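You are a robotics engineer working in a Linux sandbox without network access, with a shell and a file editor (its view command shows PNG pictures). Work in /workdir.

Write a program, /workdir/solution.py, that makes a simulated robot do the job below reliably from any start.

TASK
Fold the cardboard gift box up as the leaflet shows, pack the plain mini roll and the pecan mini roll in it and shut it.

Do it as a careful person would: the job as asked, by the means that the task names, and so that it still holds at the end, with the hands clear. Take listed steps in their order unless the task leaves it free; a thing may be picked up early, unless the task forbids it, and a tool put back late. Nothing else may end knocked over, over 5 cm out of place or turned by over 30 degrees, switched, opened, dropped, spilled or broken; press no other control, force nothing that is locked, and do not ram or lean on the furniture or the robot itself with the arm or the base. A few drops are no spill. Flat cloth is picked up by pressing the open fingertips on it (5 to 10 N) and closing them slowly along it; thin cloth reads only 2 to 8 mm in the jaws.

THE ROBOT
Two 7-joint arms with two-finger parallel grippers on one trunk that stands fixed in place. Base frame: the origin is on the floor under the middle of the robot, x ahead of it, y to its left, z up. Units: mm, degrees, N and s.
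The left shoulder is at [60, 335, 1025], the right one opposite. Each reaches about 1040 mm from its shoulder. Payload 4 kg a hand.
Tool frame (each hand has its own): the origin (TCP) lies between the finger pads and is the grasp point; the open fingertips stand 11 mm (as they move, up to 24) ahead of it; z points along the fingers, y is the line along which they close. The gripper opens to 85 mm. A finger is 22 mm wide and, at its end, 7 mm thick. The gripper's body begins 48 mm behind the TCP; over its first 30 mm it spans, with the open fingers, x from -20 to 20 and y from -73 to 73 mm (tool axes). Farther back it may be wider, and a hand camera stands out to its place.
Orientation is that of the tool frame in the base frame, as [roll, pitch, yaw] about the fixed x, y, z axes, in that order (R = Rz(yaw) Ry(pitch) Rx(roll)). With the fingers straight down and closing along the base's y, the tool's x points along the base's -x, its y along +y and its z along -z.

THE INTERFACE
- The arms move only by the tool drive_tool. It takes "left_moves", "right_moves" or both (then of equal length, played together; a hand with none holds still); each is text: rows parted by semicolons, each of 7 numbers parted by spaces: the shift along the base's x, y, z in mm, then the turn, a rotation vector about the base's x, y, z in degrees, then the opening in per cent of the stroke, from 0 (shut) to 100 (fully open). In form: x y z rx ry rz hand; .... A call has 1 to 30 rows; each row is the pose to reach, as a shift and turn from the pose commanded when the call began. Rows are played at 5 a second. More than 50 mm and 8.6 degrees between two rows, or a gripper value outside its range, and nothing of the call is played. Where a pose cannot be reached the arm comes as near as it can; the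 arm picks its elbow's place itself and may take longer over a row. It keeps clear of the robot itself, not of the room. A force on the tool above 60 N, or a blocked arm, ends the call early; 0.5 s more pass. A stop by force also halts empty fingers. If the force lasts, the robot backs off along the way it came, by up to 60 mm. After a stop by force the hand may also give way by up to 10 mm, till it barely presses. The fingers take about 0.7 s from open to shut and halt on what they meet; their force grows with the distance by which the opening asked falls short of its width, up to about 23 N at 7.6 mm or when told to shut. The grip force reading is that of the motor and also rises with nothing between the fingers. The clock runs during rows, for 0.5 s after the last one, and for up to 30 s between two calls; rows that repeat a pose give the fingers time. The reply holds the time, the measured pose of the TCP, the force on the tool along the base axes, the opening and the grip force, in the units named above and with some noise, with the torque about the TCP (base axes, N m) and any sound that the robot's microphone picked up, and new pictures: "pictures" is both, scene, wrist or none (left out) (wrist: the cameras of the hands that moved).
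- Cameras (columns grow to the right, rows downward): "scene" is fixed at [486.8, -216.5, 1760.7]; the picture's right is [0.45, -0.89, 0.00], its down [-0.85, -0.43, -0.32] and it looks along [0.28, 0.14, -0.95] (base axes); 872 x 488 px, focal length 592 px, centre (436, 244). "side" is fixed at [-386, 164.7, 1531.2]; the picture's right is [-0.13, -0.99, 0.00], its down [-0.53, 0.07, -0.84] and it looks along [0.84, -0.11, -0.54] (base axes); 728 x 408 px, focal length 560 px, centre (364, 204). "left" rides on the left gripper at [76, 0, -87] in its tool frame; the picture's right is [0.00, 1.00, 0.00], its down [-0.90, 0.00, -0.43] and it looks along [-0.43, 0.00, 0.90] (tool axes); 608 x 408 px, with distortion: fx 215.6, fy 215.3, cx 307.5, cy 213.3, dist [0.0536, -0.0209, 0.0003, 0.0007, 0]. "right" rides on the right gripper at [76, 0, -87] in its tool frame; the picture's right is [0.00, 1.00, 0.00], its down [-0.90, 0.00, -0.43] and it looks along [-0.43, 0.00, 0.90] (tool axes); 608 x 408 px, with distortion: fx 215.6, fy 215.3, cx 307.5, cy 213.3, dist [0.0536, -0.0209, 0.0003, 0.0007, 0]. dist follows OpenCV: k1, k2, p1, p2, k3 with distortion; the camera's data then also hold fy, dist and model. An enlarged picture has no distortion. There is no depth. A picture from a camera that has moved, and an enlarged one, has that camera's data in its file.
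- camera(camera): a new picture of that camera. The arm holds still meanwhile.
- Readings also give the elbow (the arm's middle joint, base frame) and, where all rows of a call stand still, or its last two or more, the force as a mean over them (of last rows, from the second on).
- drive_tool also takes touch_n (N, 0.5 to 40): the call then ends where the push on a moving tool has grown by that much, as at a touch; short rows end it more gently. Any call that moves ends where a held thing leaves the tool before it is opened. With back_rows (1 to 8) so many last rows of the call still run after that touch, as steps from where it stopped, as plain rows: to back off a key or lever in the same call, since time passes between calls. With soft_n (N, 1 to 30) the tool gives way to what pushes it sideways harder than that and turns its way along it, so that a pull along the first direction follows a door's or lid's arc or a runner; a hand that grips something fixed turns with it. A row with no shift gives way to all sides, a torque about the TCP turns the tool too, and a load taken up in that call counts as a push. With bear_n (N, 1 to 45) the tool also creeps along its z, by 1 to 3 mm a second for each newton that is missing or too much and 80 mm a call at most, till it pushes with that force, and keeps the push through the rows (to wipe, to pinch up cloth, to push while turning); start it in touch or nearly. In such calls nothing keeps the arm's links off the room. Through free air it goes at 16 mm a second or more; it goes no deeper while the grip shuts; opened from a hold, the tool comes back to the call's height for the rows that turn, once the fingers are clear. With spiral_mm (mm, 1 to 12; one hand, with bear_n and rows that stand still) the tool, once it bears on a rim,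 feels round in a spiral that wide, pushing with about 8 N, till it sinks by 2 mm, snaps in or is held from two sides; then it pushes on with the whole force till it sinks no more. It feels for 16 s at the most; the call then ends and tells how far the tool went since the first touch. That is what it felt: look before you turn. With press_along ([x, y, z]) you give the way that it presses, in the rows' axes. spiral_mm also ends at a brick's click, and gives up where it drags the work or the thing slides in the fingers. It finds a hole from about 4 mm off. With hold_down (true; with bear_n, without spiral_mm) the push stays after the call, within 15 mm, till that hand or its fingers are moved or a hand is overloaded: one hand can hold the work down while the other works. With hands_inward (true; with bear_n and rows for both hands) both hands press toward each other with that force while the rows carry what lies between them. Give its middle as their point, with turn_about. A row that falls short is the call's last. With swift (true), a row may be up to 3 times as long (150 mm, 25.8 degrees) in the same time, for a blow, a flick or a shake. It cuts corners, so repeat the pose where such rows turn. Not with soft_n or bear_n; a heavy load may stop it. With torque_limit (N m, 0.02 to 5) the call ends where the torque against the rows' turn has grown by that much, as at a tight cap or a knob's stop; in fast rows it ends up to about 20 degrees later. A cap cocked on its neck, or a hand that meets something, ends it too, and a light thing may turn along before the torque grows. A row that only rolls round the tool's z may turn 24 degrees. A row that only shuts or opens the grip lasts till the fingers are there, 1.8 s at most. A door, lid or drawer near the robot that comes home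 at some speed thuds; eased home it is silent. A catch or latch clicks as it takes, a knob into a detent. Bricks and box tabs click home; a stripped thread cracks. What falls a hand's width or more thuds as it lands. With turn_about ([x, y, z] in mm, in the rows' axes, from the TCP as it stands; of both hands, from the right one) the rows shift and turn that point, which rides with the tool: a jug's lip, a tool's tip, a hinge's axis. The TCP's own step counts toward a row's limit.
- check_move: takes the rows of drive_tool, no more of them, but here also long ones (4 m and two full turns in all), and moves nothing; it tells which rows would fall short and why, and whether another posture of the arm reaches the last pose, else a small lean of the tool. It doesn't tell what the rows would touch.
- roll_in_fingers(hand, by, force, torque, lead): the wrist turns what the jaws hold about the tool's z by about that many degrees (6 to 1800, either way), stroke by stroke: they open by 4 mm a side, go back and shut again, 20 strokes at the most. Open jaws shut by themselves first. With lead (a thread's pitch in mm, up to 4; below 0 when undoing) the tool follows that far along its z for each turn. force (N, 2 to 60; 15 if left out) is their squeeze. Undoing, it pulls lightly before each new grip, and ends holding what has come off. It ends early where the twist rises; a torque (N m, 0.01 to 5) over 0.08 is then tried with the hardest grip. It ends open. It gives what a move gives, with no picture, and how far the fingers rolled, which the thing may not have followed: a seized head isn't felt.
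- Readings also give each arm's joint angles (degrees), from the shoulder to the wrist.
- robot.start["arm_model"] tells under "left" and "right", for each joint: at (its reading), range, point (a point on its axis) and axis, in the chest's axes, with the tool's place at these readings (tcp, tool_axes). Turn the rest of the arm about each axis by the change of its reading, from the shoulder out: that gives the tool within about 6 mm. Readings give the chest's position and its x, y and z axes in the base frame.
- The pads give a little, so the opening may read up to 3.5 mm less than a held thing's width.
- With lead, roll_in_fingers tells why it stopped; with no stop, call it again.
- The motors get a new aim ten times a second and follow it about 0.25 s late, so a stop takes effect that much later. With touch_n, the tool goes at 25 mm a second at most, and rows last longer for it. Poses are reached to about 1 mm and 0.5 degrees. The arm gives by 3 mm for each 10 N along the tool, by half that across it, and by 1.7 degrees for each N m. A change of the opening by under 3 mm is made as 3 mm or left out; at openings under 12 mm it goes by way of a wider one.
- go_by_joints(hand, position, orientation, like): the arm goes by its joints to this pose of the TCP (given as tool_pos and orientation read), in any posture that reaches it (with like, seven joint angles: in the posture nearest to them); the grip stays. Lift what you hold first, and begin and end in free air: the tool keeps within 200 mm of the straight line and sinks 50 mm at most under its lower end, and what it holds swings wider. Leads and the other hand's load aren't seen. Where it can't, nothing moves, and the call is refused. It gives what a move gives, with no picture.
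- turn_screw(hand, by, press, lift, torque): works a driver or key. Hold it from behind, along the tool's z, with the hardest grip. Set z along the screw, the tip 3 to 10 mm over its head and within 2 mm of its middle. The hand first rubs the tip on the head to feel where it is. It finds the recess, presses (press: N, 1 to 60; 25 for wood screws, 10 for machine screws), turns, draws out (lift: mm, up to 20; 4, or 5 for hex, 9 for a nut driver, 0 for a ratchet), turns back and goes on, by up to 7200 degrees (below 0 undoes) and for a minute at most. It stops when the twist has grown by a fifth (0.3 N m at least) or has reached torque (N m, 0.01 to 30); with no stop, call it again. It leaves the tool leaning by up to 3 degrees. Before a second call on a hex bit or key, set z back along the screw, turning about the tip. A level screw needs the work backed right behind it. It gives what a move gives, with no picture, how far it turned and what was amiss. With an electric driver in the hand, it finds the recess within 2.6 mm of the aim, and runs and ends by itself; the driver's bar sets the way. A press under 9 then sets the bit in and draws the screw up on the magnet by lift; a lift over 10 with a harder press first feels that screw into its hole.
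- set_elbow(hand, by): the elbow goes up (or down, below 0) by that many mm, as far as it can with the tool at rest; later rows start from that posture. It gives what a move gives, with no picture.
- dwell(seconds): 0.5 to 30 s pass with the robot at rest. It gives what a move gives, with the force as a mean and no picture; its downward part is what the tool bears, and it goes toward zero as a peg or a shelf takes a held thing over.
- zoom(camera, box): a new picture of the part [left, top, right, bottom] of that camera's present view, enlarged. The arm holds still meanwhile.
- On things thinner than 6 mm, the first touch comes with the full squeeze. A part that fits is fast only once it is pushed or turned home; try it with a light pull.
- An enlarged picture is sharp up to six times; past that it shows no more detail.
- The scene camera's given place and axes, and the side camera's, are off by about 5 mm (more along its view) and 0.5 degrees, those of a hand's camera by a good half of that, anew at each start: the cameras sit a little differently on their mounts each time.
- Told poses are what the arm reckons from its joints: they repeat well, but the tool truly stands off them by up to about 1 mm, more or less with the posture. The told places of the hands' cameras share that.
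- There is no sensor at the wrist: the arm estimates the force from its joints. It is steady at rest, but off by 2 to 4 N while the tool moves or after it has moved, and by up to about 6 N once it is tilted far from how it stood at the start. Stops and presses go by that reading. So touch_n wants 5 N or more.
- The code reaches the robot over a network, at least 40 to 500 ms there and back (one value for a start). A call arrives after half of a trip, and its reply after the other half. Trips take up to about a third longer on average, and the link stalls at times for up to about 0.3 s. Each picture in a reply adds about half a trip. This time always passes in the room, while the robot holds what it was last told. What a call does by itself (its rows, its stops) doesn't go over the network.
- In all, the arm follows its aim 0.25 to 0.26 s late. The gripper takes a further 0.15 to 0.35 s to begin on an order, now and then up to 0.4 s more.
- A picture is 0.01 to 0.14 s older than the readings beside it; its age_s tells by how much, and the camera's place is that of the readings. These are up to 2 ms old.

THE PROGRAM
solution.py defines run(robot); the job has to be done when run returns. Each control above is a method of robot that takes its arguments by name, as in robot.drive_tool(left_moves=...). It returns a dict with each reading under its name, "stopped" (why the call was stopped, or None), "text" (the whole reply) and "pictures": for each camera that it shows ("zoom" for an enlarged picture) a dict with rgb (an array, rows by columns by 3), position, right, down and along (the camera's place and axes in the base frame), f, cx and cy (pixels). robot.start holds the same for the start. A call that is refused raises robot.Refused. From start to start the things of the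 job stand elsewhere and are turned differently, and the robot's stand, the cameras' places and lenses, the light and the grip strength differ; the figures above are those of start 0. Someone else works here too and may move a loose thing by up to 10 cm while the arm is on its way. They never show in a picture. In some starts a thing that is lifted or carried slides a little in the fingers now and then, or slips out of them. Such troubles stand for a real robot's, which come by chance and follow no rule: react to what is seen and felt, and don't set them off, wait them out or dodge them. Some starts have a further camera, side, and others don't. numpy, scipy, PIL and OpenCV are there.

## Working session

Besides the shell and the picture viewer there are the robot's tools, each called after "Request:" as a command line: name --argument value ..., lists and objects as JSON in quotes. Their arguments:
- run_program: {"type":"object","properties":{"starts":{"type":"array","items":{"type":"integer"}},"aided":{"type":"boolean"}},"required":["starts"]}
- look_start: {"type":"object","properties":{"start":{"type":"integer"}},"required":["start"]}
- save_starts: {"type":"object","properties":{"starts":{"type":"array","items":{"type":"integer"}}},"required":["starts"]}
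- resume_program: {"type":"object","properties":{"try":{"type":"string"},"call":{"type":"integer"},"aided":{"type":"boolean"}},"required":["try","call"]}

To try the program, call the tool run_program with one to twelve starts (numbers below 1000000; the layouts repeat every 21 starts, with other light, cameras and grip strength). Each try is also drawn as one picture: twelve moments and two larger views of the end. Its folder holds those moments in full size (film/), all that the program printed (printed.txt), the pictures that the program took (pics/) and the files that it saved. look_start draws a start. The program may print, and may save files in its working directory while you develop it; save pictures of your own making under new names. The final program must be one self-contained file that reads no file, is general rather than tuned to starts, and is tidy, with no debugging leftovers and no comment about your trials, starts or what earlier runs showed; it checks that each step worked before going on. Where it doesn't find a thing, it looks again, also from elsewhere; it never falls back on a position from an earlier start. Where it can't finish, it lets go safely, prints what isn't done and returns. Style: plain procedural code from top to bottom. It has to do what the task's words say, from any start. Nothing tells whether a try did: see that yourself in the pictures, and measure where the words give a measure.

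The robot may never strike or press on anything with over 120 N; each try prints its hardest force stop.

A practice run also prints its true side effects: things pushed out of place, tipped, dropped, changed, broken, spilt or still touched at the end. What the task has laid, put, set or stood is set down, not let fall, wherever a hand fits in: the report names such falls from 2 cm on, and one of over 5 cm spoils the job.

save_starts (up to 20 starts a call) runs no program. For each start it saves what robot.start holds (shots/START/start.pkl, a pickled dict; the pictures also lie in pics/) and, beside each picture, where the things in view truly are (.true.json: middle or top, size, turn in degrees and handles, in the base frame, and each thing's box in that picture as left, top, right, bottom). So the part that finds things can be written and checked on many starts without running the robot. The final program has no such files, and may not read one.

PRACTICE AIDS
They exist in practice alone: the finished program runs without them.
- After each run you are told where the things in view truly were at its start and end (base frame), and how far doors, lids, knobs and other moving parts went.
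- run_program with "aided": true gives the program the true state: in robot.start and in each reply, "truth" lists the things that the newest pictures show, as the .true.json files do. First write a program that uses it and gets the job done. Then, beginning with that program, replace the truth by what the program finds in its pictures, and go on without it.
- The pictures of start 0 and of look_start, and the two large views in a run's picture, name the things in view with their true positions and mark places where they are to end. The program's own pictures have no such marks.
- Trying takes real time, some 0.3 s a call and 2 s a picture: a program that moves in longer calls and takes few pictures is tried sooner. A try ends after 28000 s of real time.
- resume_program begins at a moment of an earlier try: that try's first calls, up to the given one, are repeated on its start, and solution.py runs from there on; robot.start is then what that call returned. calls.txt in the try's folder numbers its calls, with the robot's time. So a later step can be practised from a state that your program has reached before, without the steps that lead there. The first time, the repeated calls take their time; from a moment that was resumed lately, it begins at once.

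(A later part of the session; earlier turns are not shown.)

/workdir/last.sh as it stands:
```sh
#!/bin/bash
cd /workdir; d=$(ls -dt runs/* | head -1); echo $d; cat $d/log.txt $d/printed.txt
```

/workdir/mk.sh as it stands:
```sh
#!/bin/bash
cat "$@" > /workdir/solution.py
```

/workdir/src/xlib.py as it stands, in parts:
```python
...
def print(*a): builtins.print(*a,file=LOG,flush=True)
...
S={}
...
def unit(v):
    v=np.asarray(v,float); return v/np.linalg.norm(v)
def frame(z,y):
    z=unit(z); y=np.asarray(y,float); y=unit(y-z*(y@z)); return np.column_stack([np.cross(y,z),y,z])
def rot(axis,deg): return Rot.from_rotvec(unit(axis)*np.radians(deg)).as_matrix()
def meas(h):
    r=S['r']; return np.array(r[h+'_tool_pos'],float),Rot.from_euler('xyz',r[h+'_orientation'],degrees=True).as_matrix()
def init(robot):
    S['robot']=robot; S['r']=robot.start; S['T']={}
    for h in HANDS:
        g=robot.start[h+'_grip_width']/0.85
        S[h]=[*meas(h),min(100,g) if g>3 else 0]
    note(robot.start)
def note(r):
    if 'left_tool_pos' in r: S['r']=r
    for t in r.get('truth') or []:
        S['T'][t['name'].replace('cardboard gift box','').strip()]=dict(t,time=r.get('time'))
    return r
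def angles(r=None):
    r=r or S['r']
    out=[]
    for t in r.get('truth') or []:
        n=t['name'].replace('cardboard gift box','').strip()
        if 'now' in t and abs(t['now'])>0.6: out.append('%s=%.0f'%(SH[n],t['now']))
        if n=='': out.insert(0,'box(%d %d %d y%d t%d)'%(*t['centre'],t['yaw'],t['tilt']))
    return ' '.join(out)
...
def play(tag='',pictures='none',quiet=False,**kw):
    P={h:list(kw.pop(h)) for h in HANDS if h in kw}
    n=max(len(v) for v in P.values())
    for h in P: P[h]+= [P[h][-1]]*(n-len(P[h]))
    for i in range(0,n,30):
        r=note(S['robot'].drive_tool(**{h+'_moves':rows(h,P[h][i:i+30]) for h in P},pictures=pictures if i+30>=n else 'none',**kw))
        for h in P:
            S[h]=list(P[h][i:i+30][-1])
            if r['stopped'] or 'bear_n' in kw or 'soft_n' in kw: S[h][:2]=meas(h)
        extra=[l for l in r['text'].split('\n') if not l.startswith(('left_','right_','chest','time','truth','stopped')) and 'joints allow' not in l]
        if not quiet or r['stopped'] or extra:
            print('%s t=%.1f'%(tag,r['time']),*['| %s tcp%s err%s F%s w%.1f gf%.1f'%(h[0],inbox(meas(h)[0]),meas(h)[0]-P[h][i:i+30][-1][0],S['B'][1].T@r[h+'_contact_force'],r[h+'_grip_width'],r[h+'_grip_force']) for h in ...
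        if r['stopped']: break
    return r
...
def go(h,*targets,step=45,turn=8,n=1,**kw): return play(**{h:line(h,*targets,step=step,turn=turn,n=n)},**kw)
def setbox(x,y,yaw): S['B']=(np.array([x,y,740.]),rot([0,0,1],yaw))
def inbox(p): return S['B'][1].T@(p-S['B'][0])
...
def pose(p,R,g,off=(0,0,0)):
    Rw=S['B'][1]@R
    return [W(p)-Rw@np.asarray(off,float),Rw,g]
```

```bash
cd /workdir; python3 - <<'E'
s=open('src/xlib.py').read()
s=s.replace("""            S[h]=list(P[h][i:i+30][-1])
            if r['stopped'] or 'bear_n' in kw or 'soft_n' in kw: S[h][:2]=meas(h)
""","""            old=S[h]; S[h]=list(P[h][i:i+30][-1])
            if r['stopped'] and "on the row's line" in r['stopped']:
                k=int(r['stopped'].split('row ')[1].split()[0].strip(':'))
                seq=[old]+P[h][i:i+30]; m=meas(h)[0]; best=None
                for a,b in zip(seq[:k],seq[1:k+1]):
                    d=b[0]-a[0]; t=np.clip((m-a[0])@d/max(d@d,1e-9),0,1); q=a[0]+t*d
                    if best is None or np.linalg.norm(q-m)<best[0]: best=(np.linalg.norm(q-m),[q,meas(h)[1],b[2]])
                S[h]=best[1]
            elif r['stopped'] or 'bear_n' in kw or 'soft_n' in kw: S[h][:2]=meas(h)
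""")
open('src/xlib.py','w').write(s)
E
cat > src/e3.py <<'E'
import cv2
def rectify(pic,h,name,ax):
    p,R=meas(h)
    k=3
    A,Z=np.meshgrid(np.arange(-120*k,120*k)/k,np.arange(-260*k,40*k)/k)
    P=p+A[...,None]*R[:,ax]+Z[...,None]*R[:,2]
    Q=P-pic['position'];z=Q@pic['along']
    x=Q@pic['right']/z*pic['f']+pic['cx']-0.5;y=Q@pic['down']/z*pic['f']+pic['cy']-0.5
    out=cv2.remap(pic['rgb'][...,::-1].copy(),x.astype('f4'),y.astype('f4'),cv2.INTER_CUBIC)
    out=(255*(out/255.)**0.55).astype('u1')
    for a in range(-100,120,20):
        cv2.putText(out,str(a),((a+120)*k-10,12),0,0.4,(0,255,255))
        for zz in range(-240,40,20): cv2.drawMarker(out,((a+120)*k,(zz+260)*k),(0,0,255),0,5)
    for zz in range(-240,40,20): cv2.putText(out,str(zz),(0,(zz+260)*k+4),0,0.4,(0,255,255))
    cv2.imwrite(name,out)
def run(robot):
    init(robot); setbox(0,0,0)
    cam=robot.start['pictures']['scene']
    print(cam['position'])
    p=np.array([620,-60,1000.])
    n=unit(cam['position']-(p+[0,-100,0]))
    z=np.array([0,1.,0]); z=unit(z-n*(z@n))
    go('left',[np.array([400,500,1100.]),None,None])
    for name,R,g,ax in (('a',frame(z,np.cross(n,z)),0,1),('b',frame(z,np.cross(n,z)),100,1),('c',frame(z,n),0,0)):
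        if name=='a':
            if R[:,0]@n>0: sg=-1
            else: sg=1
        R=R@np.diag([sg,sg,1])
        go('right',[p,R,g],n=8)
        q=p-100*z-cam['position']; x=q@cam['right']/(q@cam['along'])*cam['f']+cam['cx']; y=q@cam['down']/(q@cam['along'])*cam['f']+cam['cy']
        r=robot.zoom(camera='scene',box=[int(max(0,x-170)),int(max(0,y-140)),int(min(872,x+170)),int(min(488,y+140))])
        rectify(r['pictures']['zoom'],'right',name+'.png',ax)
        q=p-cam['position']; x=q@cam['right']/(q@cam['along'])*cam['f']+cam['cx']; y=q@cam['down']/(q@cam['along'])*cam['f']+cam['cy']
        r=robot.zoom(camera='scene',box=[int(x-60),int(y-40),int(x+60),int(y+40)])
E
./mk.sh src/xlib.py src/e3.py
```

```text
(no output)
```

Request:
run_program --starts '[3]'

```text
start 3: the program ran to its end; ended at 11 s after 10 calls; force stops 0; side effects: none; picture: runs/006_start3/film.png
truly, at the start (base frame, mm): cardboard gift box middle [614.0, 179.0, 741.0], turned -163.0 degrees; plain mini roll middle [870.0, -194.0, 767.0], turned 163.0 degrees; cardboard gift box inside top [614.0, 178.0, 743.0], turned -163.0 degrees; pecan mini roll middle [718.0, -146.0, 767.0], turned 163.0 degrees; cardboard gift box right front ear middle [485.0, 232.0, 741.0], turned to -0.0 degrees (shut 90.0, open 0.0); cardboard gift box right side middle [510.0, 148.0, 741.0], turned to 0.0 degrees (shut 90.0, open 0.0); cardboard gift box front wall middle [589.0, 262.0, 741.0], turned to -0.0 degrees (shut 90.0, open 0.0); cardboard gift box wall top middle [581.0, 289.0, 741.0], turned to -0.0 degrees (shut 90.0, open 0.0); cardboard gift box inner wall middle [573.0, 315.0, 741.0], turned to -0.0 degrees (shut 90.0, open 0.0); cardboard gift box right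 back ear middle [534.0, 66.0, 741.0], turned to 0.0 degrees (shut 90.0, open 0.0); cardboard gift box back wall middle [638.0, 96.0, 741.0], turned to -0.0 degrees (shut 90.0, open 0.0); cardboard gift box left front ear middle [693.0, 294.0, 741.0], turned to -0.0 degrees (shut 90.0, open 0.0); cardboard gift box left side middle [718.0, 210.0, 741.0], turned to 0.0 degrees (shut 90.0, open 0.0); cardboard gift box right lid wing middle [569.0, -12.0, 741.0], turned to 0.0 degrees (shut 90.0, open 0.0); cardboard gift box lid flap middle [683.0, -54.0, 741.0], turned to 0.0 degrees (shut 90.0, open 0.0); cardboard gift box lid middle [661.0, 19.0, 741.0], turned to -0.0 degrees (shut 90.0, open 0.0)
truly, at the end (base frame, mm): cardboard gift box middle [614.0, 179.0, 741.0], turned -163.0 degrees; plain mini roll middle [870.0, -194.0, 767.0], turned 163.0 degrees; cardboard gift box inside top [614.0, 178.0, 743.0], turned -163.0 degrees; pecan mini roll middle [718.0, -146.0, 767.0], turned 163.0 degrees; cardboard gift box right lid wing middle [569.0, -12.0, 741.0], turned to 0.0 degrees (shut 90.0, open 0.0); cardboard gift box lid flap middle [683.0, -54.0, 741.0], turned to 0.0 degrees (shut 90.0, open 0.0); cardboard gift box lid middle [661.0, 19.0, 741.0], turned to -0.0 degrees (shut 90.0, open 0.0); narrow serving board middle [794.0, -170.0, 744.0], turned 73.0 degrees; cardboard gift box right back ear middle [534.0, 66.0, 741.0], turned to 0.0 degrees (shut 90.0, open 0.0); cardboard gift box back wall middle [638.0, 96.0, 741.0], turned to -0.0 degrees (shut 90.0, open 0.0); cardboard gift box left lid wing middle [756.0, 44.0, 741.0], turned to 0.0 degrees (shut 90.0, open 0.0); cardboard gift box right side middle [510.0, 148.0, 741.0], turned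 to 0.0 degrees (shut 90.0, open 0.0); cardboard gift box inner wall middle [573.0, 315.0, 741.0], turned to -0.0 degrees (shut 90.0, open 0.0)
truly, parts that move: cardboard gift box right front ear turns from 90 (shut) to 0 (open) degrees: -0 at the start, -0 to -0 on the way, -0 at the end; cardboard gift box right side turns from 90 (shut) to 0 (open) degrees: 0 at the start, 0 to 0 on the way, 0 at the end; cardboard gift box front wall turns from 90 (shut) to 0 (open) degrees: -0 at the start, -0 to -0 on the way, -0 at the end; cardboard gift box wall top turns from 90 (shut) to 0 (open) degrees: -0 at the start, -0 to -0 on the way, -0 at the end; cardboard gift box inner wall turns from 90 (shut) to 0 (open) degrees: -0 at the start, -0 to -0 on the way, -0 at the end; cardboard gift box right back ear turns from 90 (shut) to 0 (open) degrees: 0 at the start, 0 to 0 on the way, 0 at the end; cardboard gift box back wall turns from 90 (shut) to 0 (open) degrees: -0 at the start, -0 to -0 on the way, -0 at the end; cardboard gift box left front ear turns from 90 (shut) to 0 (open) degrees: -0 at the start, -0 to -0 on the way, -0 at the end
```

```bash
/workdir/last.sh; cd /workdir; d=$(ls -dt runs/* | head -1); python3 -c "
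import cv2,numpy as np
cv2.imwrite('my/t.png',np.hstack([cv2.imread('$d/'+n+'.png') for n in 'abc']))"
```

```text
runs/006_start3
[ 386.     8.6 1743.9]
 t=2.3 | l tcp[399.5 500.3 360.5] err[-0.5  0.3  0.5] F[ 2.9 -0.3  1.3] w85.1 gf0.0   
 t=4.2 | r tcp[ 537.5 -211.9  242.2] err[ -82.5 -151.9  -17.8] F[-2.3 -1.2 -1.1] w0.0 gf34.0 stopped in row 6 (right hand): the arm was blocked (upper arm on something  ['the right upper arm leant on something, up to 30 N', 'stops so far: 1'] 
 t=7.5 | r tcp[ 538.  -199.3  248.3] err[ -82.  -139.3  -11.7] F[-1.5  0.7 -1.3] w85.1 gf0.0 stopped in row 2 (right hand): the arm was blocked (upper arm on something  ['the right upper arm leant on something, up to 71 N', 'hardest press of base, trunk or arm so far: 70 N', 'stops so far: 2'] 
 t=9.9 | r tcp[ 540.8 -193.8  250.2] err[ -79.2 -133.8   -9.8] F[-1.7  0.5 -1.4] w45.3 gf0.0 stopped in row 2 (right hand): the arm was blocked (upper arm on something  ['the right upper arm leant on something, up to 22 N', 'hardest press of base, trunk or arm so far: 70 N', 'stops so far: 3'] 
```

View /workdir/my/t.png

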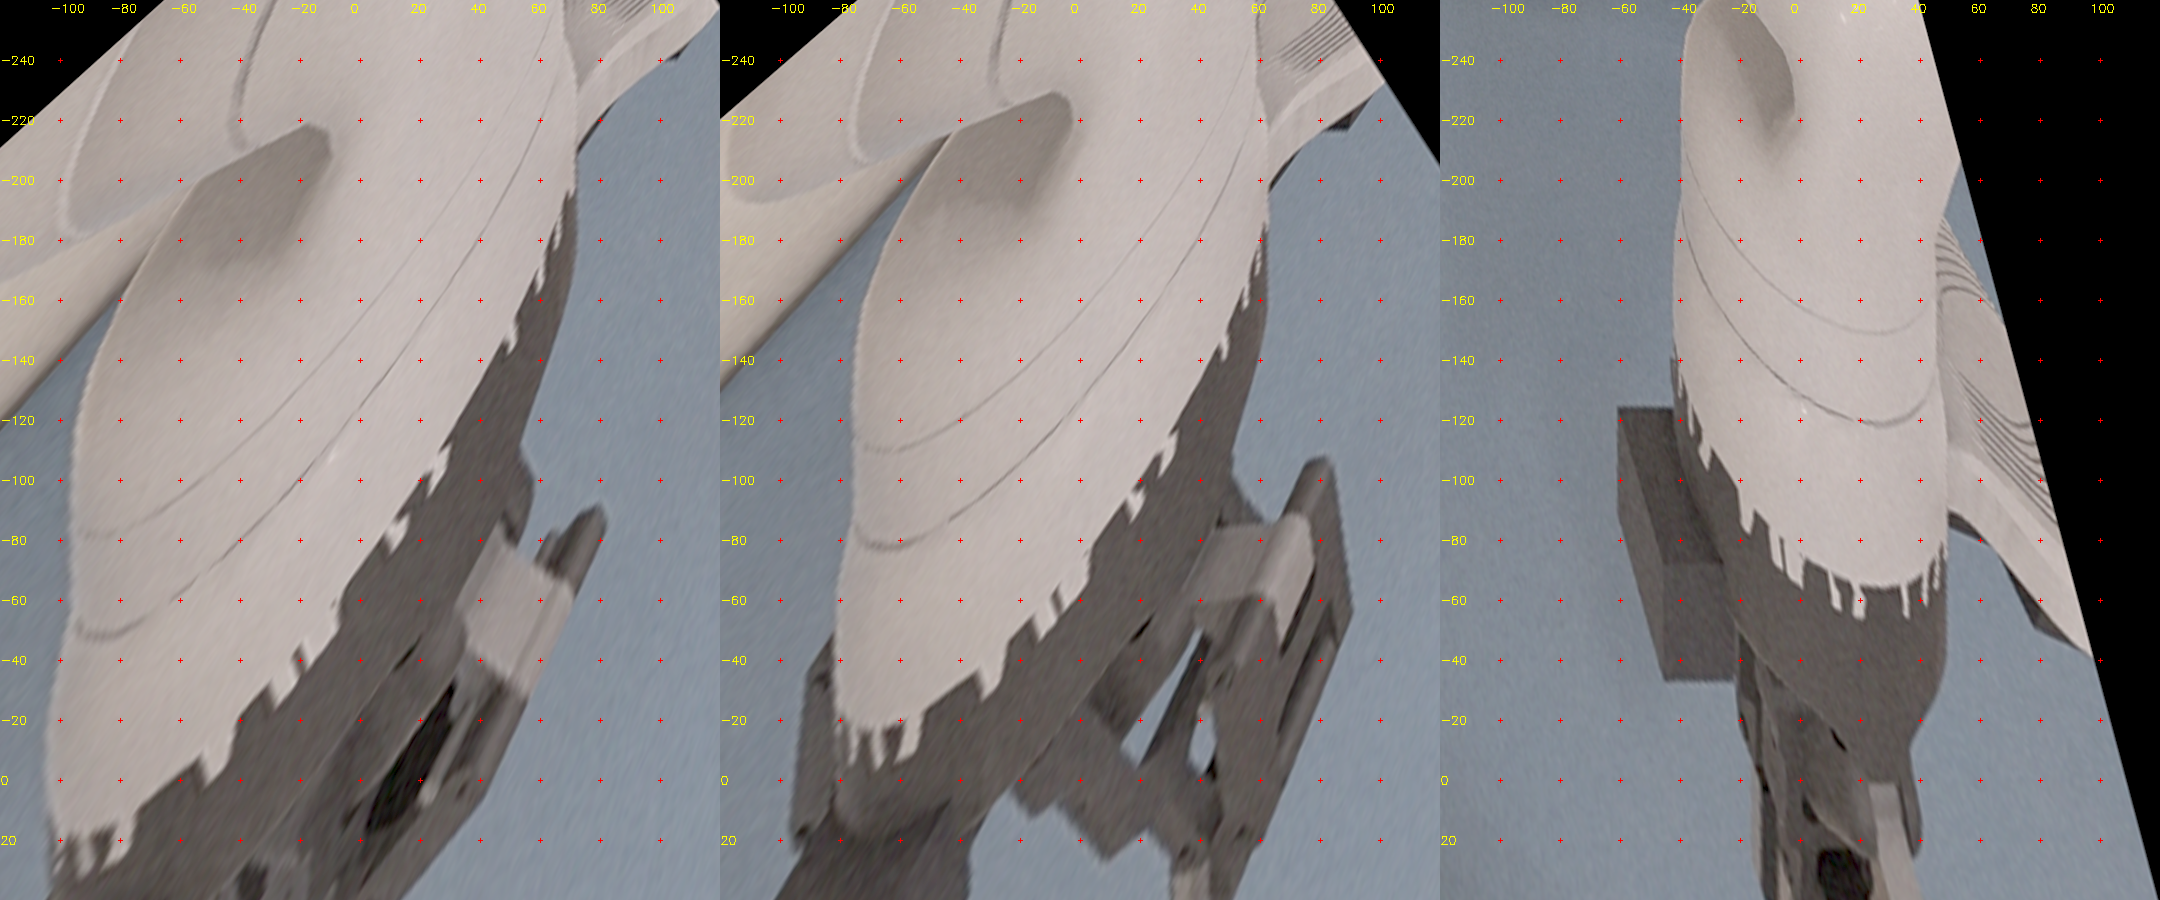

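```bash
cd /workdir; python3 - <<'E'
s=open('src/e3.py').read()
s=s[:s.index('def run')]+'''def run(robot):
    init(robot); setbox(0,0,0)
    cam=robot.start['pictures']['side']
    print(cam['position'])
    p=np.array([480,150,1000.])
    n=unit(cam['position']-(p+[0,0,60]))
    z=np.array([0,0,-1.]); z=unit(z-n*(z@n))
    for name,R,g,ax in (('a',frame(z,-np.cross(n,z)),0,1),('b',frame(z,-np.cross(n,z)),100,1),('c',frame(z,-n),0,0)):
        go('left',[p,R,g],n=8)
        q=p-100*z-cam['position']; x=q@cam['right']/(q@cam['along'])*cam['f']+cam['cx']; y=q@cam['down']/(q@cam['along'])*cam['f']+cam['cy']
        r=robot.zoom(camera='side',box=[int(max(0,x-80)),int(max(0,y-90)),int(min(728,x+80)),int(min(408,y+90))])
        rectify(r['pictures']['zoom'],'left',name+'.png',ax)
        q=p-cam['position']; x=q@cam['right']/(q@cam['along'])*cam['f']+cam['cx']; y=q@cam['down']/(q@cam['along'])*cam['f']+cam['cy']
        r=robot.zoom(camera='side',box=[int(x-60),int(y-40),int(x+60),int(y+28)])
    robot.zoom(camera='left',box=[250,190,370,290])
'''
open('src/e3.py','w').write(s)
E
./mk.sh src/xlib.py src/e3.py; python3 -c "
import json
for s in range(21): print(s,json.load(open(f'shots/{s}/pics/000_side.json'))['position'],end='; ')"
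```

```text
0 [-386.0, 164.7, 1531.2]; 1 [-111.8, 208.8, 1392.8]; 2 [483.2, 790.0, 1451.1]; 3 [235.4, 1010.5, 1543.9]; 4 [170.7, 159.6, 1542.1]; 5 [320.3, 745.4, 1352.1]; 6 [19.8, -143.9, 1482.6]; 7 [-188.2, -134.6, 1336.7]; 8 [137.4, 1247.4, 1965.5]; 9 [-99.8, 233.5, 1425.1]; 10 [355.1, 935.3, 1429.9]; 11 [754.1, -758.1, 1596.8]; 12 [841.7, -492.1, 1621.4]; 13 [620.9, -758.3, 1350.6]; 14 [769.8, 675.5, 2142.0]; 15 [581.8, 740.2, 1473.5]; 16 [-307.0, 83.0, 1637.0]; 17 [27.1, 377.4, 1448.1]; 18 [677.4, -570.4, 1431.9]; 19 [48.5, 983.0, 1621.6]; 20 [287.8, 865.1, 1823.3]; 
```

Request:
run_program --starts '[0]' --aided true

```text
start 0: the program ran to its end; ended at 9 s after 10 calls; force stops 0; side effects: none; picture: runs/007_start0/film.png
truly, at the start (base frame, mm): cardboard gift box middle [561.0, 26.0, 741.0], turned 12.0 degrees; plain mini roll middle [990.0, -88.0, 767.0], turned -110.0 degrees; cardboard gift box inside top [560.0, 28.0, 743.0], turned 12.0 degrees; pecan mini roll middle [934.0, -237.0, 767.0], turned -110.0 degrees; cardboard gift box lid middle [527.0, 190.0, 741.0], turned to -0.0 degrees (shut 90.0, open 0.0); cardboard gift box back wall middle [543.0, 111.0, 741.0], turned to -0.0 degrees (shut 90.0, open 0.0); cardboard gift box left lid wing middle [431.0, 173.0, 741.0], turned to 0.0 degrees (shut 90.0, open 0.0); cardboard gift box left back ear middle [437.0, 88.0, 741.0], turned to 0.0 degrees (shut 90.0, open 0.0); cardboard gift box lid flap middle [512.0, 265.0, 741.0], turned to 0.0 degrees (shut 90.0, open 0.0); cardboard gift box right lid wing middle [622.0, 213.0, 741.0], turned to 0.0 degrees (shut 90.0, open 0.0); cardboard gift box right back ear middle [650.0, 132.0, 741.0], turned to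 0.0 degrees (shut 90.0, open 0.0); cardboard gift box left side middle [454.0, 4.0, 741.0], turned to 0.0 degrees (shut 90.0, open 0.0); cardboard gift box right side middle [667.0, 48.0, 741.0], turned to 0.0 degrees (shut 90.0, open 0.0); cardboard gift box front wall middle [578.0, -58.0, 741.0], turned to -0.0 degrees (shut 90.0, open 0.0); leaflet middle [790.0, 267.0, 873.0], turned -37.0 degrees; cardboard gift box left front ear middle [472.0, -81.0, 741.0], turned to -0.0 degrees (shut 90.0, open 0.0)
truly, at the end (base frame, mm): cardboard gift box middle [561.0, 26.0, 741.0], turned 12.0 degrees; plain mini roll middle [990.0, -88.0, 767.0], turned -110.0 degrees; cardboard gift box inside top [560.0, 28.0, 743.0], turned 12.0 degrees; pecan mini roll middle [934.0, -237.0, 767.0], turned -110.0 degrees; cardboard gift box left lid wing middle [431.0, 173.0, 741.0], turned to 0.0 degrees (shut 90.0, open 0.0); cardboard gift box lid middle [527.0, 190.0, 741.0], turned to -0.0 degrees (shut 90.0, open 0.0); cardboard gift box left back ear middle [437.0, 88.0, 741.0], turned to 0.0 degrees (shut 90.0, open 0.0); cardboard gift box back wall middle [543.0, 111.0, 741.0], turned to -0.0 degrees (shut 90.0, open 0.0); cardboard gift box lid flap middle [512.0, 265.0, 741.0], turned to 0.0 degrees (shut 90.0, open 0.0); cardboard gift box left side middle [454.0, 4.0, 741.0], turned to 0.0 degrees (shut 90.0, open 0.0); cardboard gift box right lid wing middle [622.0, 213.0, 741.0], turned to 0.0 degrees (shut 90.0, open 0.0); cardboard gift box right back ear middle [650.0, 132.0, 741.0], turned to 0.0 degrees (shut 90.0, open 0.0); cardboard gift box right side middle [667.0, 48.0, 741.0], turned to 0.0 degrees (shut 90.0, open 0.0); cardboard gift box left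 front ear middle [472.0, -81.0, 741.0], turned to -0.0 degrees (shut 90.0, open 0.0); cardboard gift box inner wall middle [589.0, -112.0, 741.0], turned to -0.0 degrees (shut 90.0, open 0.0); cardboard gift box front wall middle [578.0, -58.0, 741.0], turned to -0.0 degrees (shut 90.0, open 0.0)
truly, parts that move: cardboard gift box lid turns from 90 (shut) to 0 (open) degrees: -0 at the start, -0 to -0 on the way, -0 at the end; cardboard gift box back wall turns from 90 (shut) to 0 (open) degrees: -0 at the start, -0 to -0 on the way, -0 at the end; cardboard gift box left lid wing turns from 90 (shut) to 0 (open) degrees: 0 at the start, 0 to 0 on the way, 0 at the end; cardboard gift box left back ear turns from 90 (shut) to 0 (open) degrees: 0 at the start, 0 to 0 on the way, 0 at the end; cardboard gift box lid flap turns from 90 (shut) to 0 (open) degrees: 0 at the start, 0 to 0 on the way, 0 at the end; cardboard gift box right lid wing turns from 90 (shut) to 0 (open) degrees: 0 at the start, 0 to 0 on the way, 0 at the end; cardboard gift box right back ear turns from 90 (shut) to 0 (open) degrees: 0 at the start, 0 to 0 on the way, 0 at the end; cardboard gift box left side turns from 90 (shut) to 0 (open) degrees: 0 at the start, 0 to 0 on the way, 0 at the end
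```

```bash
/workdir/last.sh; cd /workdir; d=$(ls -dt runs/* | head -1); python3 -c "
import cv2,numpy as np
cv2.imwrite('my/t.png',np.hstack([cv2.imread('$d/'+n+'.png') for n in 'abc']))"; ls $d/pics
```

```text
runs/007_start0
[-386.   164.7 1531.2]
 t=2.2 | l tcp[479.7 149.3 260.3] err[-0.3 -0.7  0.3] F[-1.2  0.2  1.3] w0.0 gf16.0   box(561 26 741 y12 t0)
 t=5.6 | l tcp[480.1 149.7 260.3] err[ 0.1 -0.3  0.3] F[-0.3 -0.2  2.5] w85.1 gf0.1   box(561 26 741 y12 t0)
 t=8.3 | l tcp[479.2 149.4 259.4] err[-0.8 -0.6 -0.6] F[ 0.1 -2.   1.9] w0.0 gf18.7  ['left hand out of reach, approached as far as the arm can: row 8 (row 8: joint 6, 7 at its end (1 is at the shoulder); short by 1.0 mm and 7.0 degrees)'] box(561 26 741 y12 t0)
000_left.json
000_left.png
000_right.json
000_right.png
000_scene.json
000_scene.png
000_side.json
000_side.png
002_zoom.json
002_zoom.png
003_zoom.json
003_zoom.png
006_zoom.json
006_zoom.png
007_zoom.json
007_zoom.png
009_zoom.json
009_zoom.png
010_zoom.json
010_zoom.png
011_zoom.json
011_zoom.png
```

View /workdir/my/t.png

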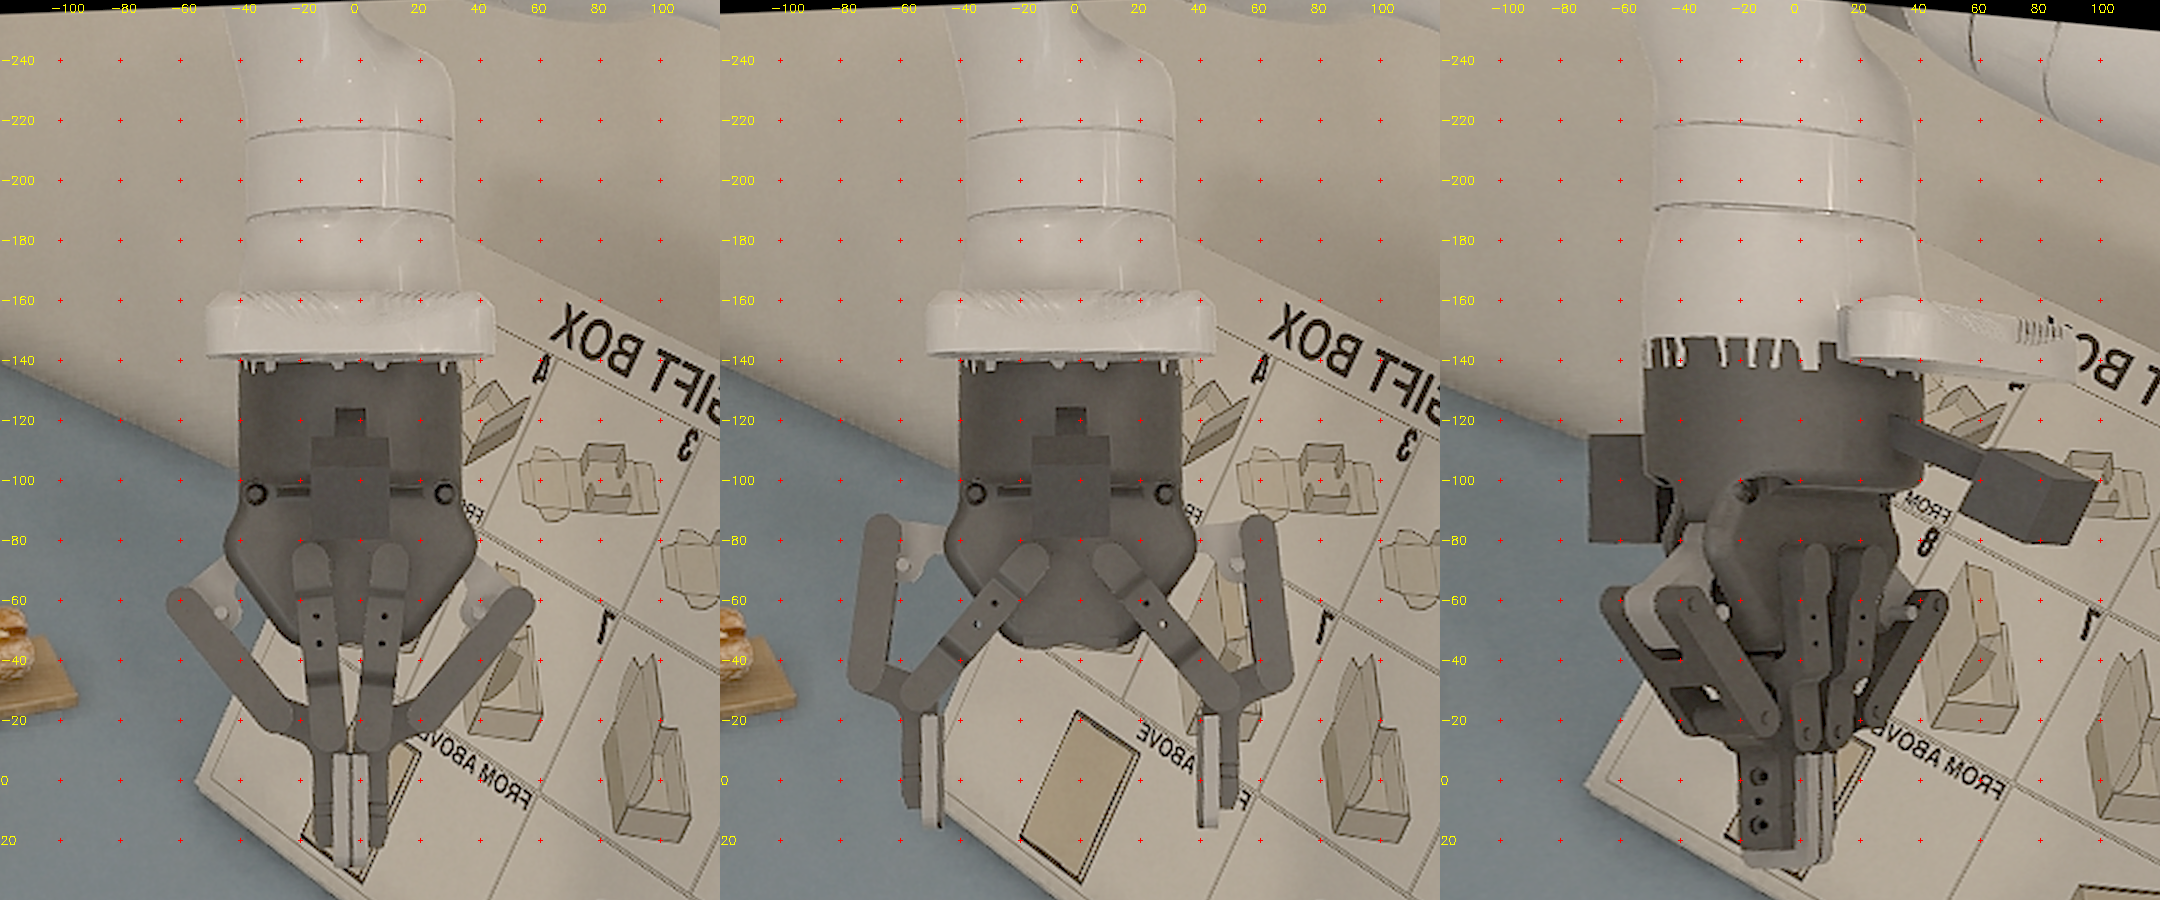

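```bash
cd /workdir; cat > src/e4.py <<'E'
def trial(R,g,o,z,name):
    print('==',name)
    go('right',[S['right'][0]+[0,0,15],None,None],quiet=True)
    go('right',pose([140,0,15],R,g,o),n=4,quiet=True)
    go('right',pose([140,0,3],R,g,o),n=2,quiet=True)
    go('right',pose([140,0,-3],R,g,o),step=1,touch_n=5,quiet=True)
    z0=inbox(S['right'][0]+S['right'][1]@o)[2]
    print('z0',z0)
    z+=z0
    for u in (135,133.5,132.5,131.5,130.5):
        go('right',pose([u,0,z],R,g,o),n=2,tag='u%.1f'%u)
    for zz,uu in ((2,130.5),(5,130.5),(10,130),(20,127)):
        go('right',pose([uu,0,z+zz],R,g,o),step=1.5,tag='z%.1f'%zz)
    go('right',pose([145,0,20],R,g,o),tag='off')
def run(robot):
    init(robot); setbox(577.84,218.53,-132.1)
    trial(frame([0,0,-1],[-1,0,0]),0,(0,7,24),0,'outer face')
    trial(frame([0,0,-1],[0,-1,0]),0,(-11,0,24),0,'narrow')
E
./mk.sh src/xlib.py src/e4.py
```

```text
(no output)
```

Request:
resume_program --try "004_start16" --call 11 --aided true

```text
start 16: the program ran to its end; ended at 48 s after 28 calls; force stops 0; side effects: gift box is still touched; picture: runs/008_start16/film.png
truly, at the start (base frame, mm): cardboard gift box middle [578.0, 219.0, 741.0], turned -132.0 degrees; plain mini roll middle [978.0, -135.0, 767.0], turned 85.0 degrees; cardboard gift box inside top [579.0, 217.0, 743.0], turned -132.0 degrees; pecan mini roll middle [992.0, 24.0, 767.0], turned 85.0 degrees; cardboard gift box wall top middle [493.0, 295.0, 741.0], turned to -0.0 degrees (shut 90.0, open 0.0); cardboard gift box front wall middle [514.0, 276.0, 741.0], turned to -0.0 degrees (shut 90.0, open 0.0); cardboard gift box inner wall middle [473.0, 313.0, 741.0], turned to -0.0 degrees (shut 90.0, open 0.0); cardboard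 gift box right front ear middle [440.0, 197.0, 741.0], turned to -0.0 degrees (shut 90.0, open 0.0); cardboard gift box right side middle [505.0, 138.0, 741.0], turned to 0.0 degrees (shut 90.0, open 0.0); cardboard gift box left front ear middle [586.0, 358.0, 741.0], turned to -0.0 degrees (shut 90.0, open 0.0); cardboard gift box left side middle [651.0, 299.0, 741.0], turned to 0.0 degrees (shut 90.0, open 0.0); cardboard gift box back wall middle [642.0, 161.0, 741.0], turned to -0.0 degrees (shut 90.0, open 0.0); cardboard gift box right back ear middle [569.0, 81.0, 741.0], turned to 0.0 degrees (shut 90.0, open 0.0); cardboard gift box right lid wing middle [639.0, 32.0, 741.0], turned to 0.0 degrees (shut 90.0, open 0.0); cardboard gift box left back ear middle [714.0, 241.0, 741.0], turned to 0.0 degrees (shut 90.0, open 0.0); leaflet middle [809.0, 365.0, 873.0], turned -43.0 degrees
truly, at the end (base frame, mm): cardboard gift box middle [578.0, 218.0, 741.0], turned -132.0 degrees; plain mini roll middle [978.0, -135.0, 767.0], turned 85.0 degrees; cardboard gift box inside top [580.0, 217.0, 743.0], turned -132.0 degrees; pecan mini roll middle [992.0, 24.0, 767.0], turned 85.0 degrees; cardboard gift box left side middle [651.0, 299.0, 742.0], turned to 1.3 degrees (shut 90.0, open 0.0); cardboard gift box right side middle [506.0, 137.0, 742.0], turned to 0.6 degrees (shut 90.0, open 0.0); cardboard gift box left back ear middle [715.0, 241.0, 742.0], turned to 0.0 degrees (shut 90.0, open 0.0); cardboard gift box left front ear middle [586.0, 357.0, 742.0], turned to 0.0 degrees (shut 90.0, open 0.0); cardboard gift box right back ear middle [569.0, 80.0, 742.0], turned to 0.0 degrees (shut 90.0, open 0.0); cardboard gift box right front ear middle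 [441.0, 196.0, 742.0], turned to -0.0 degrees (shut 90.0, open 0.0); cardboard gift box front wall middle [514.0, 276.0, 742.0], turned to 0.0 degrees (shut 90.0, open 0.0); cardboard gift box back wall middle [642.0, 160.0, 742.0], turned to 0.2 degrees (shut 90.0, open 0.0); cardboard gift box wall top middle [494.0, 295.0, 742.0], turned to -0.0 degrees (shut 90.0, open 0.0); cardboard gift box inner wall middle [473.0, 313.0, 742.0], turned to -0.0 degrees (shut 90.0, open 0.0); cardboard gift box left lid wing middle [770.0, 177.0, 742.0], turned to 0.1 degrees (shut 90.0, open 0.0); cardboard gift box lid middle [703.0, 106.0, 742.0], turned to -0.2 degrees (shut 90.0, open 0.0)
truly, parts that move: cardboard gift box wall top turns from 90 (shut) to 0 (open) degrees: -0 at the start, -0 to -0 on the way, -0 at the end; cardboard gift box front wall turns from 90 (shut) to 0 (open) degrees: -0 at the start, -0 to 0.1 on the way, 0 at the end; cardboard gift box inner wall turns from 90 (shut) to 0 (open) degrees: -0 at the start, -0 to -0 on the way, -0 at the end; cardboard gift box right front ear turns from 90 (shut) to 0 (open) degrees: -0 at the start, -0 to -0 on the way, -0 at the end; cardboard gift box right side turns from 90 (shut) to 0 (open) degrees: 0 at the start, 0 to 10.3 on the way, 0.6 at the end; cardboard gift box left front ear turns from 90 (shut) to 0 (open) degrees: -0 at the start, -0 to -0 on the way, 0 at the end; cardboard gift box left side turns from 90 (shut) to 0 (open) degrees: 0 at the start, 0 to 1.4 on the way, 1.3 at the end; cardboard gift box back wall turns from 90 (shut) to 0 (open) degrees: -0 at the start, -0 to 0.5 on the way, 0.2 at the end
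```

```bash
/workdir/last.sh
```

```text
runs/008_start16
== outer face
z0 -3.0
u135.0 t=20.3 | r tcp[142.7   0.3  23.9] err[-0.2 -0.8  2.9] F[ 3.4 -0.   5.4] w0.0 gf24.8   box(578 218 741 y-132 t0)
u133.5 t=21.3 | r tcp[141.2   0.1  23.7] err[-0.4 -0.6  2.7] F[ 3.  -0.4  7.6] w0.0 gf25.7   box(578 218 741 y-132 t0)
u132.5 t=22.3 | r tcp[140.2  -0.   23.7] err[-0.5 -0.5  2.7] F[ 3.5 -0.2  6.6] w0.0 gf25.7   box(578 218 741 y-132 t0)
u131.5 t=23.3 | r tcp[139.2   0.1  23.8] err[-0.4 -0.6  2.8] F[4.5 0.8 7.4] w0.0 gf25.7   box(578 218 741 y-132 t0)
u130.5 t=24.3 | r tcp[139.    0.1  23.8] err[-1.  -1.2  2.8] F[6. 1. 8.] w0.0 gf25.3   box(578 218 741 y-132 t0)
z2.0 t=25.3 | r tcp[139.    0.1  23.8] err[-1.  -1.2  0.8] F[4.9 0.9 5.1] w0.0 gf25.6   box(578 218 741 y-132 t0)
z5.0 t=26.3 | r tcp[139.    0.1  24.6] err[-1.  -1.2 -1.4] F[2.7 1.  0.3] w0.0 gf25.6   box(578 218 741 y-132 t0) RS=1
z10.0 t=27.7 | r tcp[138.6  -0.2  29.1] err[-1.2 -1.1 -1.9] F[ 4.7  0.3 -0.9] w0.0 gf25.8   box(578 218 742 y-132 t0) RS=6
z20.0 t=29.7 | r tcp[136.9   0.4  38.1] err[-1.6 -2.4 -2.9] F[ 6.   0.3 -1.4] w0.0 gf25.7   box(578 218 743 y-132 t1) RS=10 LS=1
off t=30.5 | r tcp[151.8   0.3  43.4] err[ 0.4 -0.  -0.6] F[0.2 0.5 0.7] w0.0 gf25.7   box(578 218 741 y-132 t0) LS=1
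== narrow
z0 -3.0
u135.0 t=38.1 | r tcp[146.6   0.6  24. ] err[ 0.  -0.9  3. ] F[3.4 0.4 7.9] w0.0 gf26.0   box(578 218 741 y-132 t0) LS=1
u133.5 t=39.1 | r tcp[145.5   0.3  23.9] err[-0.5 -0.9  2.9] F[ 3.2 -0.6  8.2] w0.0 gf25.1   box(578 218 741 y-132 t0) LS=1
u132.5 t=40.1 | r tcp[144.2   0.3  24. ] err[-0.2 -0.8  3. ] F[3.9 0.9 7.4] w0.0 gf31.8   box(578 218 741 y-132 t0) LS=1
u131.5 t=41.1 | r tcp[144.1   0.3  24. ] err[-0.8 -1.4  3. ] F[5.9 1.  8.2] w0.0 gf32.2   box(578 218 741 y-132 t0) LS=1
u130.5 t=42.1 | r tcp[144.1   0.3  24. ] err[-1.5 -2.1  3. ] F[8.1 0.3 9. ] w0.0 gf32.7   box(578 218 741 y-132 t0) LS=1
z2.0 t=43.2 | r tcp[144.    0.4  24. ] err[-1.4 -2.1  1. ] F[6.5 0.2 5.5] w0.0 gf32.1   box(578 218 741 y-132 t0) LS=1
z5.0 t=44.2 | r tcp[144.    0.4  24.1] err[-1.4 -2.1 -1.9] F[5.3 0.3 2.7] w0.0 gf32.1   box(578 218 741 y-132 t0) LS=1
z10.0 t=45.6 | r tcp[144.1   0.5  27.7] err[-1.7 -2.6 -3.3] F[ 3.7  0.2 -1.1] w0.0 gf32.2   box(578 218 741 y-132 t0) RS=4 LS=1
z20.0 t=47.6 | r tcp[137.7  -0.2  40.5] err[ 0.1  0.4 -0.5] F[ 0.4  1.5 -0.7] w0.0 gf26.0   box(578 218 741 y-132 t0) LS=1
off t=48.4 | r tcp[155.9   0.4  43.5] err[ 0.3 -0.2 -0.5] F[-0.1  0.3  1.3] w0.0 gf25.6   box(578 218 741 y-132 t0) LS=1
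```

```bash
cd /workdir; cat > src/e5.py <<'E'
def arc(R,o,a,L,dz=0,lean=None):
    Q=rot([0,-1,0],a); Ql=rot([0,-1,0],a if lean is None else lean)
    return pose(np.array([84,30,1.5])+Q@[L,0,-1.5+dz],Ql@R,0,o)
def run(robot):
    init(robot); setbox(577.84,218.53,-132.1)
    go('left',[S['left'][0]+[0,0,15],None,None],quiet=True)
    Rl=frame([0.6,0.35,-1],[0.35,-0.6,0])
    go('left',pose([60,-40,14],Rl,0,(0,0,24)),tag='near')
    go('left',[S['left'][0]-[0,0,20],None,None],touch_n=6,step=2,tag='touch')
    go('left',[S['left'][0]-[0,0,6],None,None],n=3,tag='hold')
    R=frame([0,0,-1],[-1,0,0]); o=(0,6,24)
    for amax in (20,35):
        go('right',[S['right'][0]+[0,0,5],None,None],quiet=True)
        go('right',pose([140,30,15],R,0,o),n=4,quiet=True)
        go('right',pose([138,30,-1],R,0,o),n=4,tag='down')
        go('right',arc(R,o,0,46.5,-1),n=4,tag='press')
        a0=0
        for a in range(5,amax+1,5):
            play(right=[arc(R,o,x,46.5,-0.5) for x in np.linspace(a0,a,4)[1:]],tag='a%d'%a); a0=a
        go('right',arc(R,o,a,60),n=3,tag='off')
        note(robot.dwell(seconds=3)); print(angles())
        go('right',pose([150,30,20],R,0,o),n=4,quiet=True)
E
./mk.sh src/xlib.py src/e5.py
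```

```text
(no output)
```

Request:
resume_program --try "004_start16" --call 11 --aided true

```text
start 16: the program ran to its end; ended at 57 s after 29 calls; force stops 0; side effects: gift box is still touched; picture: runs/009_start16/film.png
truly, at the start (base frame, mm): cardboard gift box middle [578.0, 219.0, 741.0], turned -132.0 degrees; plain mini roll middle [978.0, -135.0, 767.0], turned 85.0 degrees; cardboard gift box inside top [579.0, 217.0, 743.0], turned -132.0 degrees; pecan mini roll middle [992.0, 24.0, 767.0], turned 85.0 degrees; cardboard gift box wall top middle [493.0, 295.0, 741.0], turned to -0.0 degrees (shut 90.0, open 0.0); cardboard gift box front wall middle [514.0, 276.0, 741.0], turned to -0.0 degrees (shut 90.0, open 0.0); cardboard gift box inner wall middle [473.0, 313.0, 741.0], turned to -0.0 degrees (shut 90.0, open 0.0); cardboard gift box right front ear middle [440.0, 197.0, 741.0], turned to -0.0 degrees (shut 90.0, open 0.0); cardboard gift box right side middle [505.0, 138.0, 741.0], turned to 0.0 degrees (shut 90.0, open 0.0); cardboard gift box left front ear middle [586.0, 358.0, 741.0], turned to -0.0 degrees (shut 90.0, open 0.0); cardboard gift box left side middle [651.0, 299.0, 741.0], turned to 0.0 degrees (shut 90.0, open 0.0); cardboard gift box back wall middle [642.0, 161.0, 741.0], turned to -0.0 degrees (shut 90.0, open 0.0); cardboard gift box right back ear middle [569.0, 81.0, 741.0], turned to 0.0 degrees (shut 90.0, open 0.0); cardboard gift box right lid wing middle [639.0, 32.0, 741.0], turned to 0.0 degrees (shut 90.0, open 0.0); cardboard gift box left back ear middle [714.0, 241.0, 741.0], turned to 0.0 degrees (shut 90.0, open 0.0); leaflet middle [809.0, 365.0, 873.0], turned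 -43.0 degrees
truly, at the end (base frame, mm): cardboard gift box middle [569.0, 213.0, 741.0], turned -130.0 degrees; plain mini roll middle [978.0, -135.0, 767.0], turned 85.0 degrees; cardboard gift box inside top [570.0, 212.0, 743.0], turned -130.0 degrees; pecan mini roll middle [992.0, 24.0, 767.0], turned 85.0 degrees; cardboard gift box front wall middle [503.0, 268.0, 742.0], turned to 0.1 degrees (shut 90.0, open 0.0); cardboard gift box right side middle [500.0, 129.0, 742.0], turned to 0.2 degrees (shut 90.0, open 0.0); cardboard gift box wall top middle [481.0, 286.0, 742.0], turned to 0.0 degrees (shut 90.0, open 0.0); cardboard gift box right back ear middle [566.0, 75.0, 742.0], turned to 0.4 degrees (shut 90.0, open 0.0); cardboard gift box right front ear middle [432.0, 185.0, 742.0], turned to 0.1 degrees (shut 90.0, open 0.0); cardboard gift box inner wall middle [460.0, 303.0, 742.0], turned to 0.0 degrees (shut 90.0, open 0.0); cardboard gift box back wall middle [635.0, 158.0, 741.0], turned to 0.0 degrees (shut 90.0, open 0.0); cardboard gift box left front ear middle [571.0, 352.0, 742.0], turned to 0.1 degrees (shut 90.0, open 0.0); cardboard gift box left side middle [638.0, 296.0, 742.0], turned to 0.1 degrees (shut 90.0, open 0.0); cardboard gift box right lid wing middle [638.0, 29.0, 742.0], turned to 0.2 degrees (shut 90.0, open 0.0); cardboard gift box left back ear middle [704.0, 242.0, 742.0], turned to 0.5 degrees (shut 90.0, open 0.0); cardboard gift box lid middle [698.0, 106.0, 742.0], turned to -0.0 degrees (shut 90.0, open 0.0)
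truly, parts that move: cardboard gift box wall top turns from 90 (shut) to 0 (open) degrees: -0 at the start, -0 to -0 on the way, 0 at the end; cardboard gift box front wall turns from 90 (shut) to 0 (open) degrees: -0 at the start, -0 to 0.1 on the way, 0.1 at the end; cardboard gift box inner wall turns from 90 (shut) to 0 (open) degrees: -0 at the start, -0 to -0 on the way, 0 at the end; cardboard gift box right front ear turns from 90 (shut) to 0 (open) degrees: -0 at the start, -0 to 0.1 on the way, 0.1 at the end; cardboard gift box right side turns from 90 (shut) to 0 (open) degrees: 0 at the start, 0 to 0.4 on the way, 0.2 at the end; cardboard gift box left front ear turns from 90 (shut) to 0 (open) degrees: -0 at the start, -0 to 0.1 on the way, 0.1 at the end; cardboard gift box left side turns from 90 (shut) to 0 (open) degrees: 0 at the start, 0 to 0.1 on the way, 0.1 at the end; cardboard gift box back wall turns from 90 (shut) to 0 (open) degrees: -0 at the start, -0 to 0.1 on the way, 0 at the end
```

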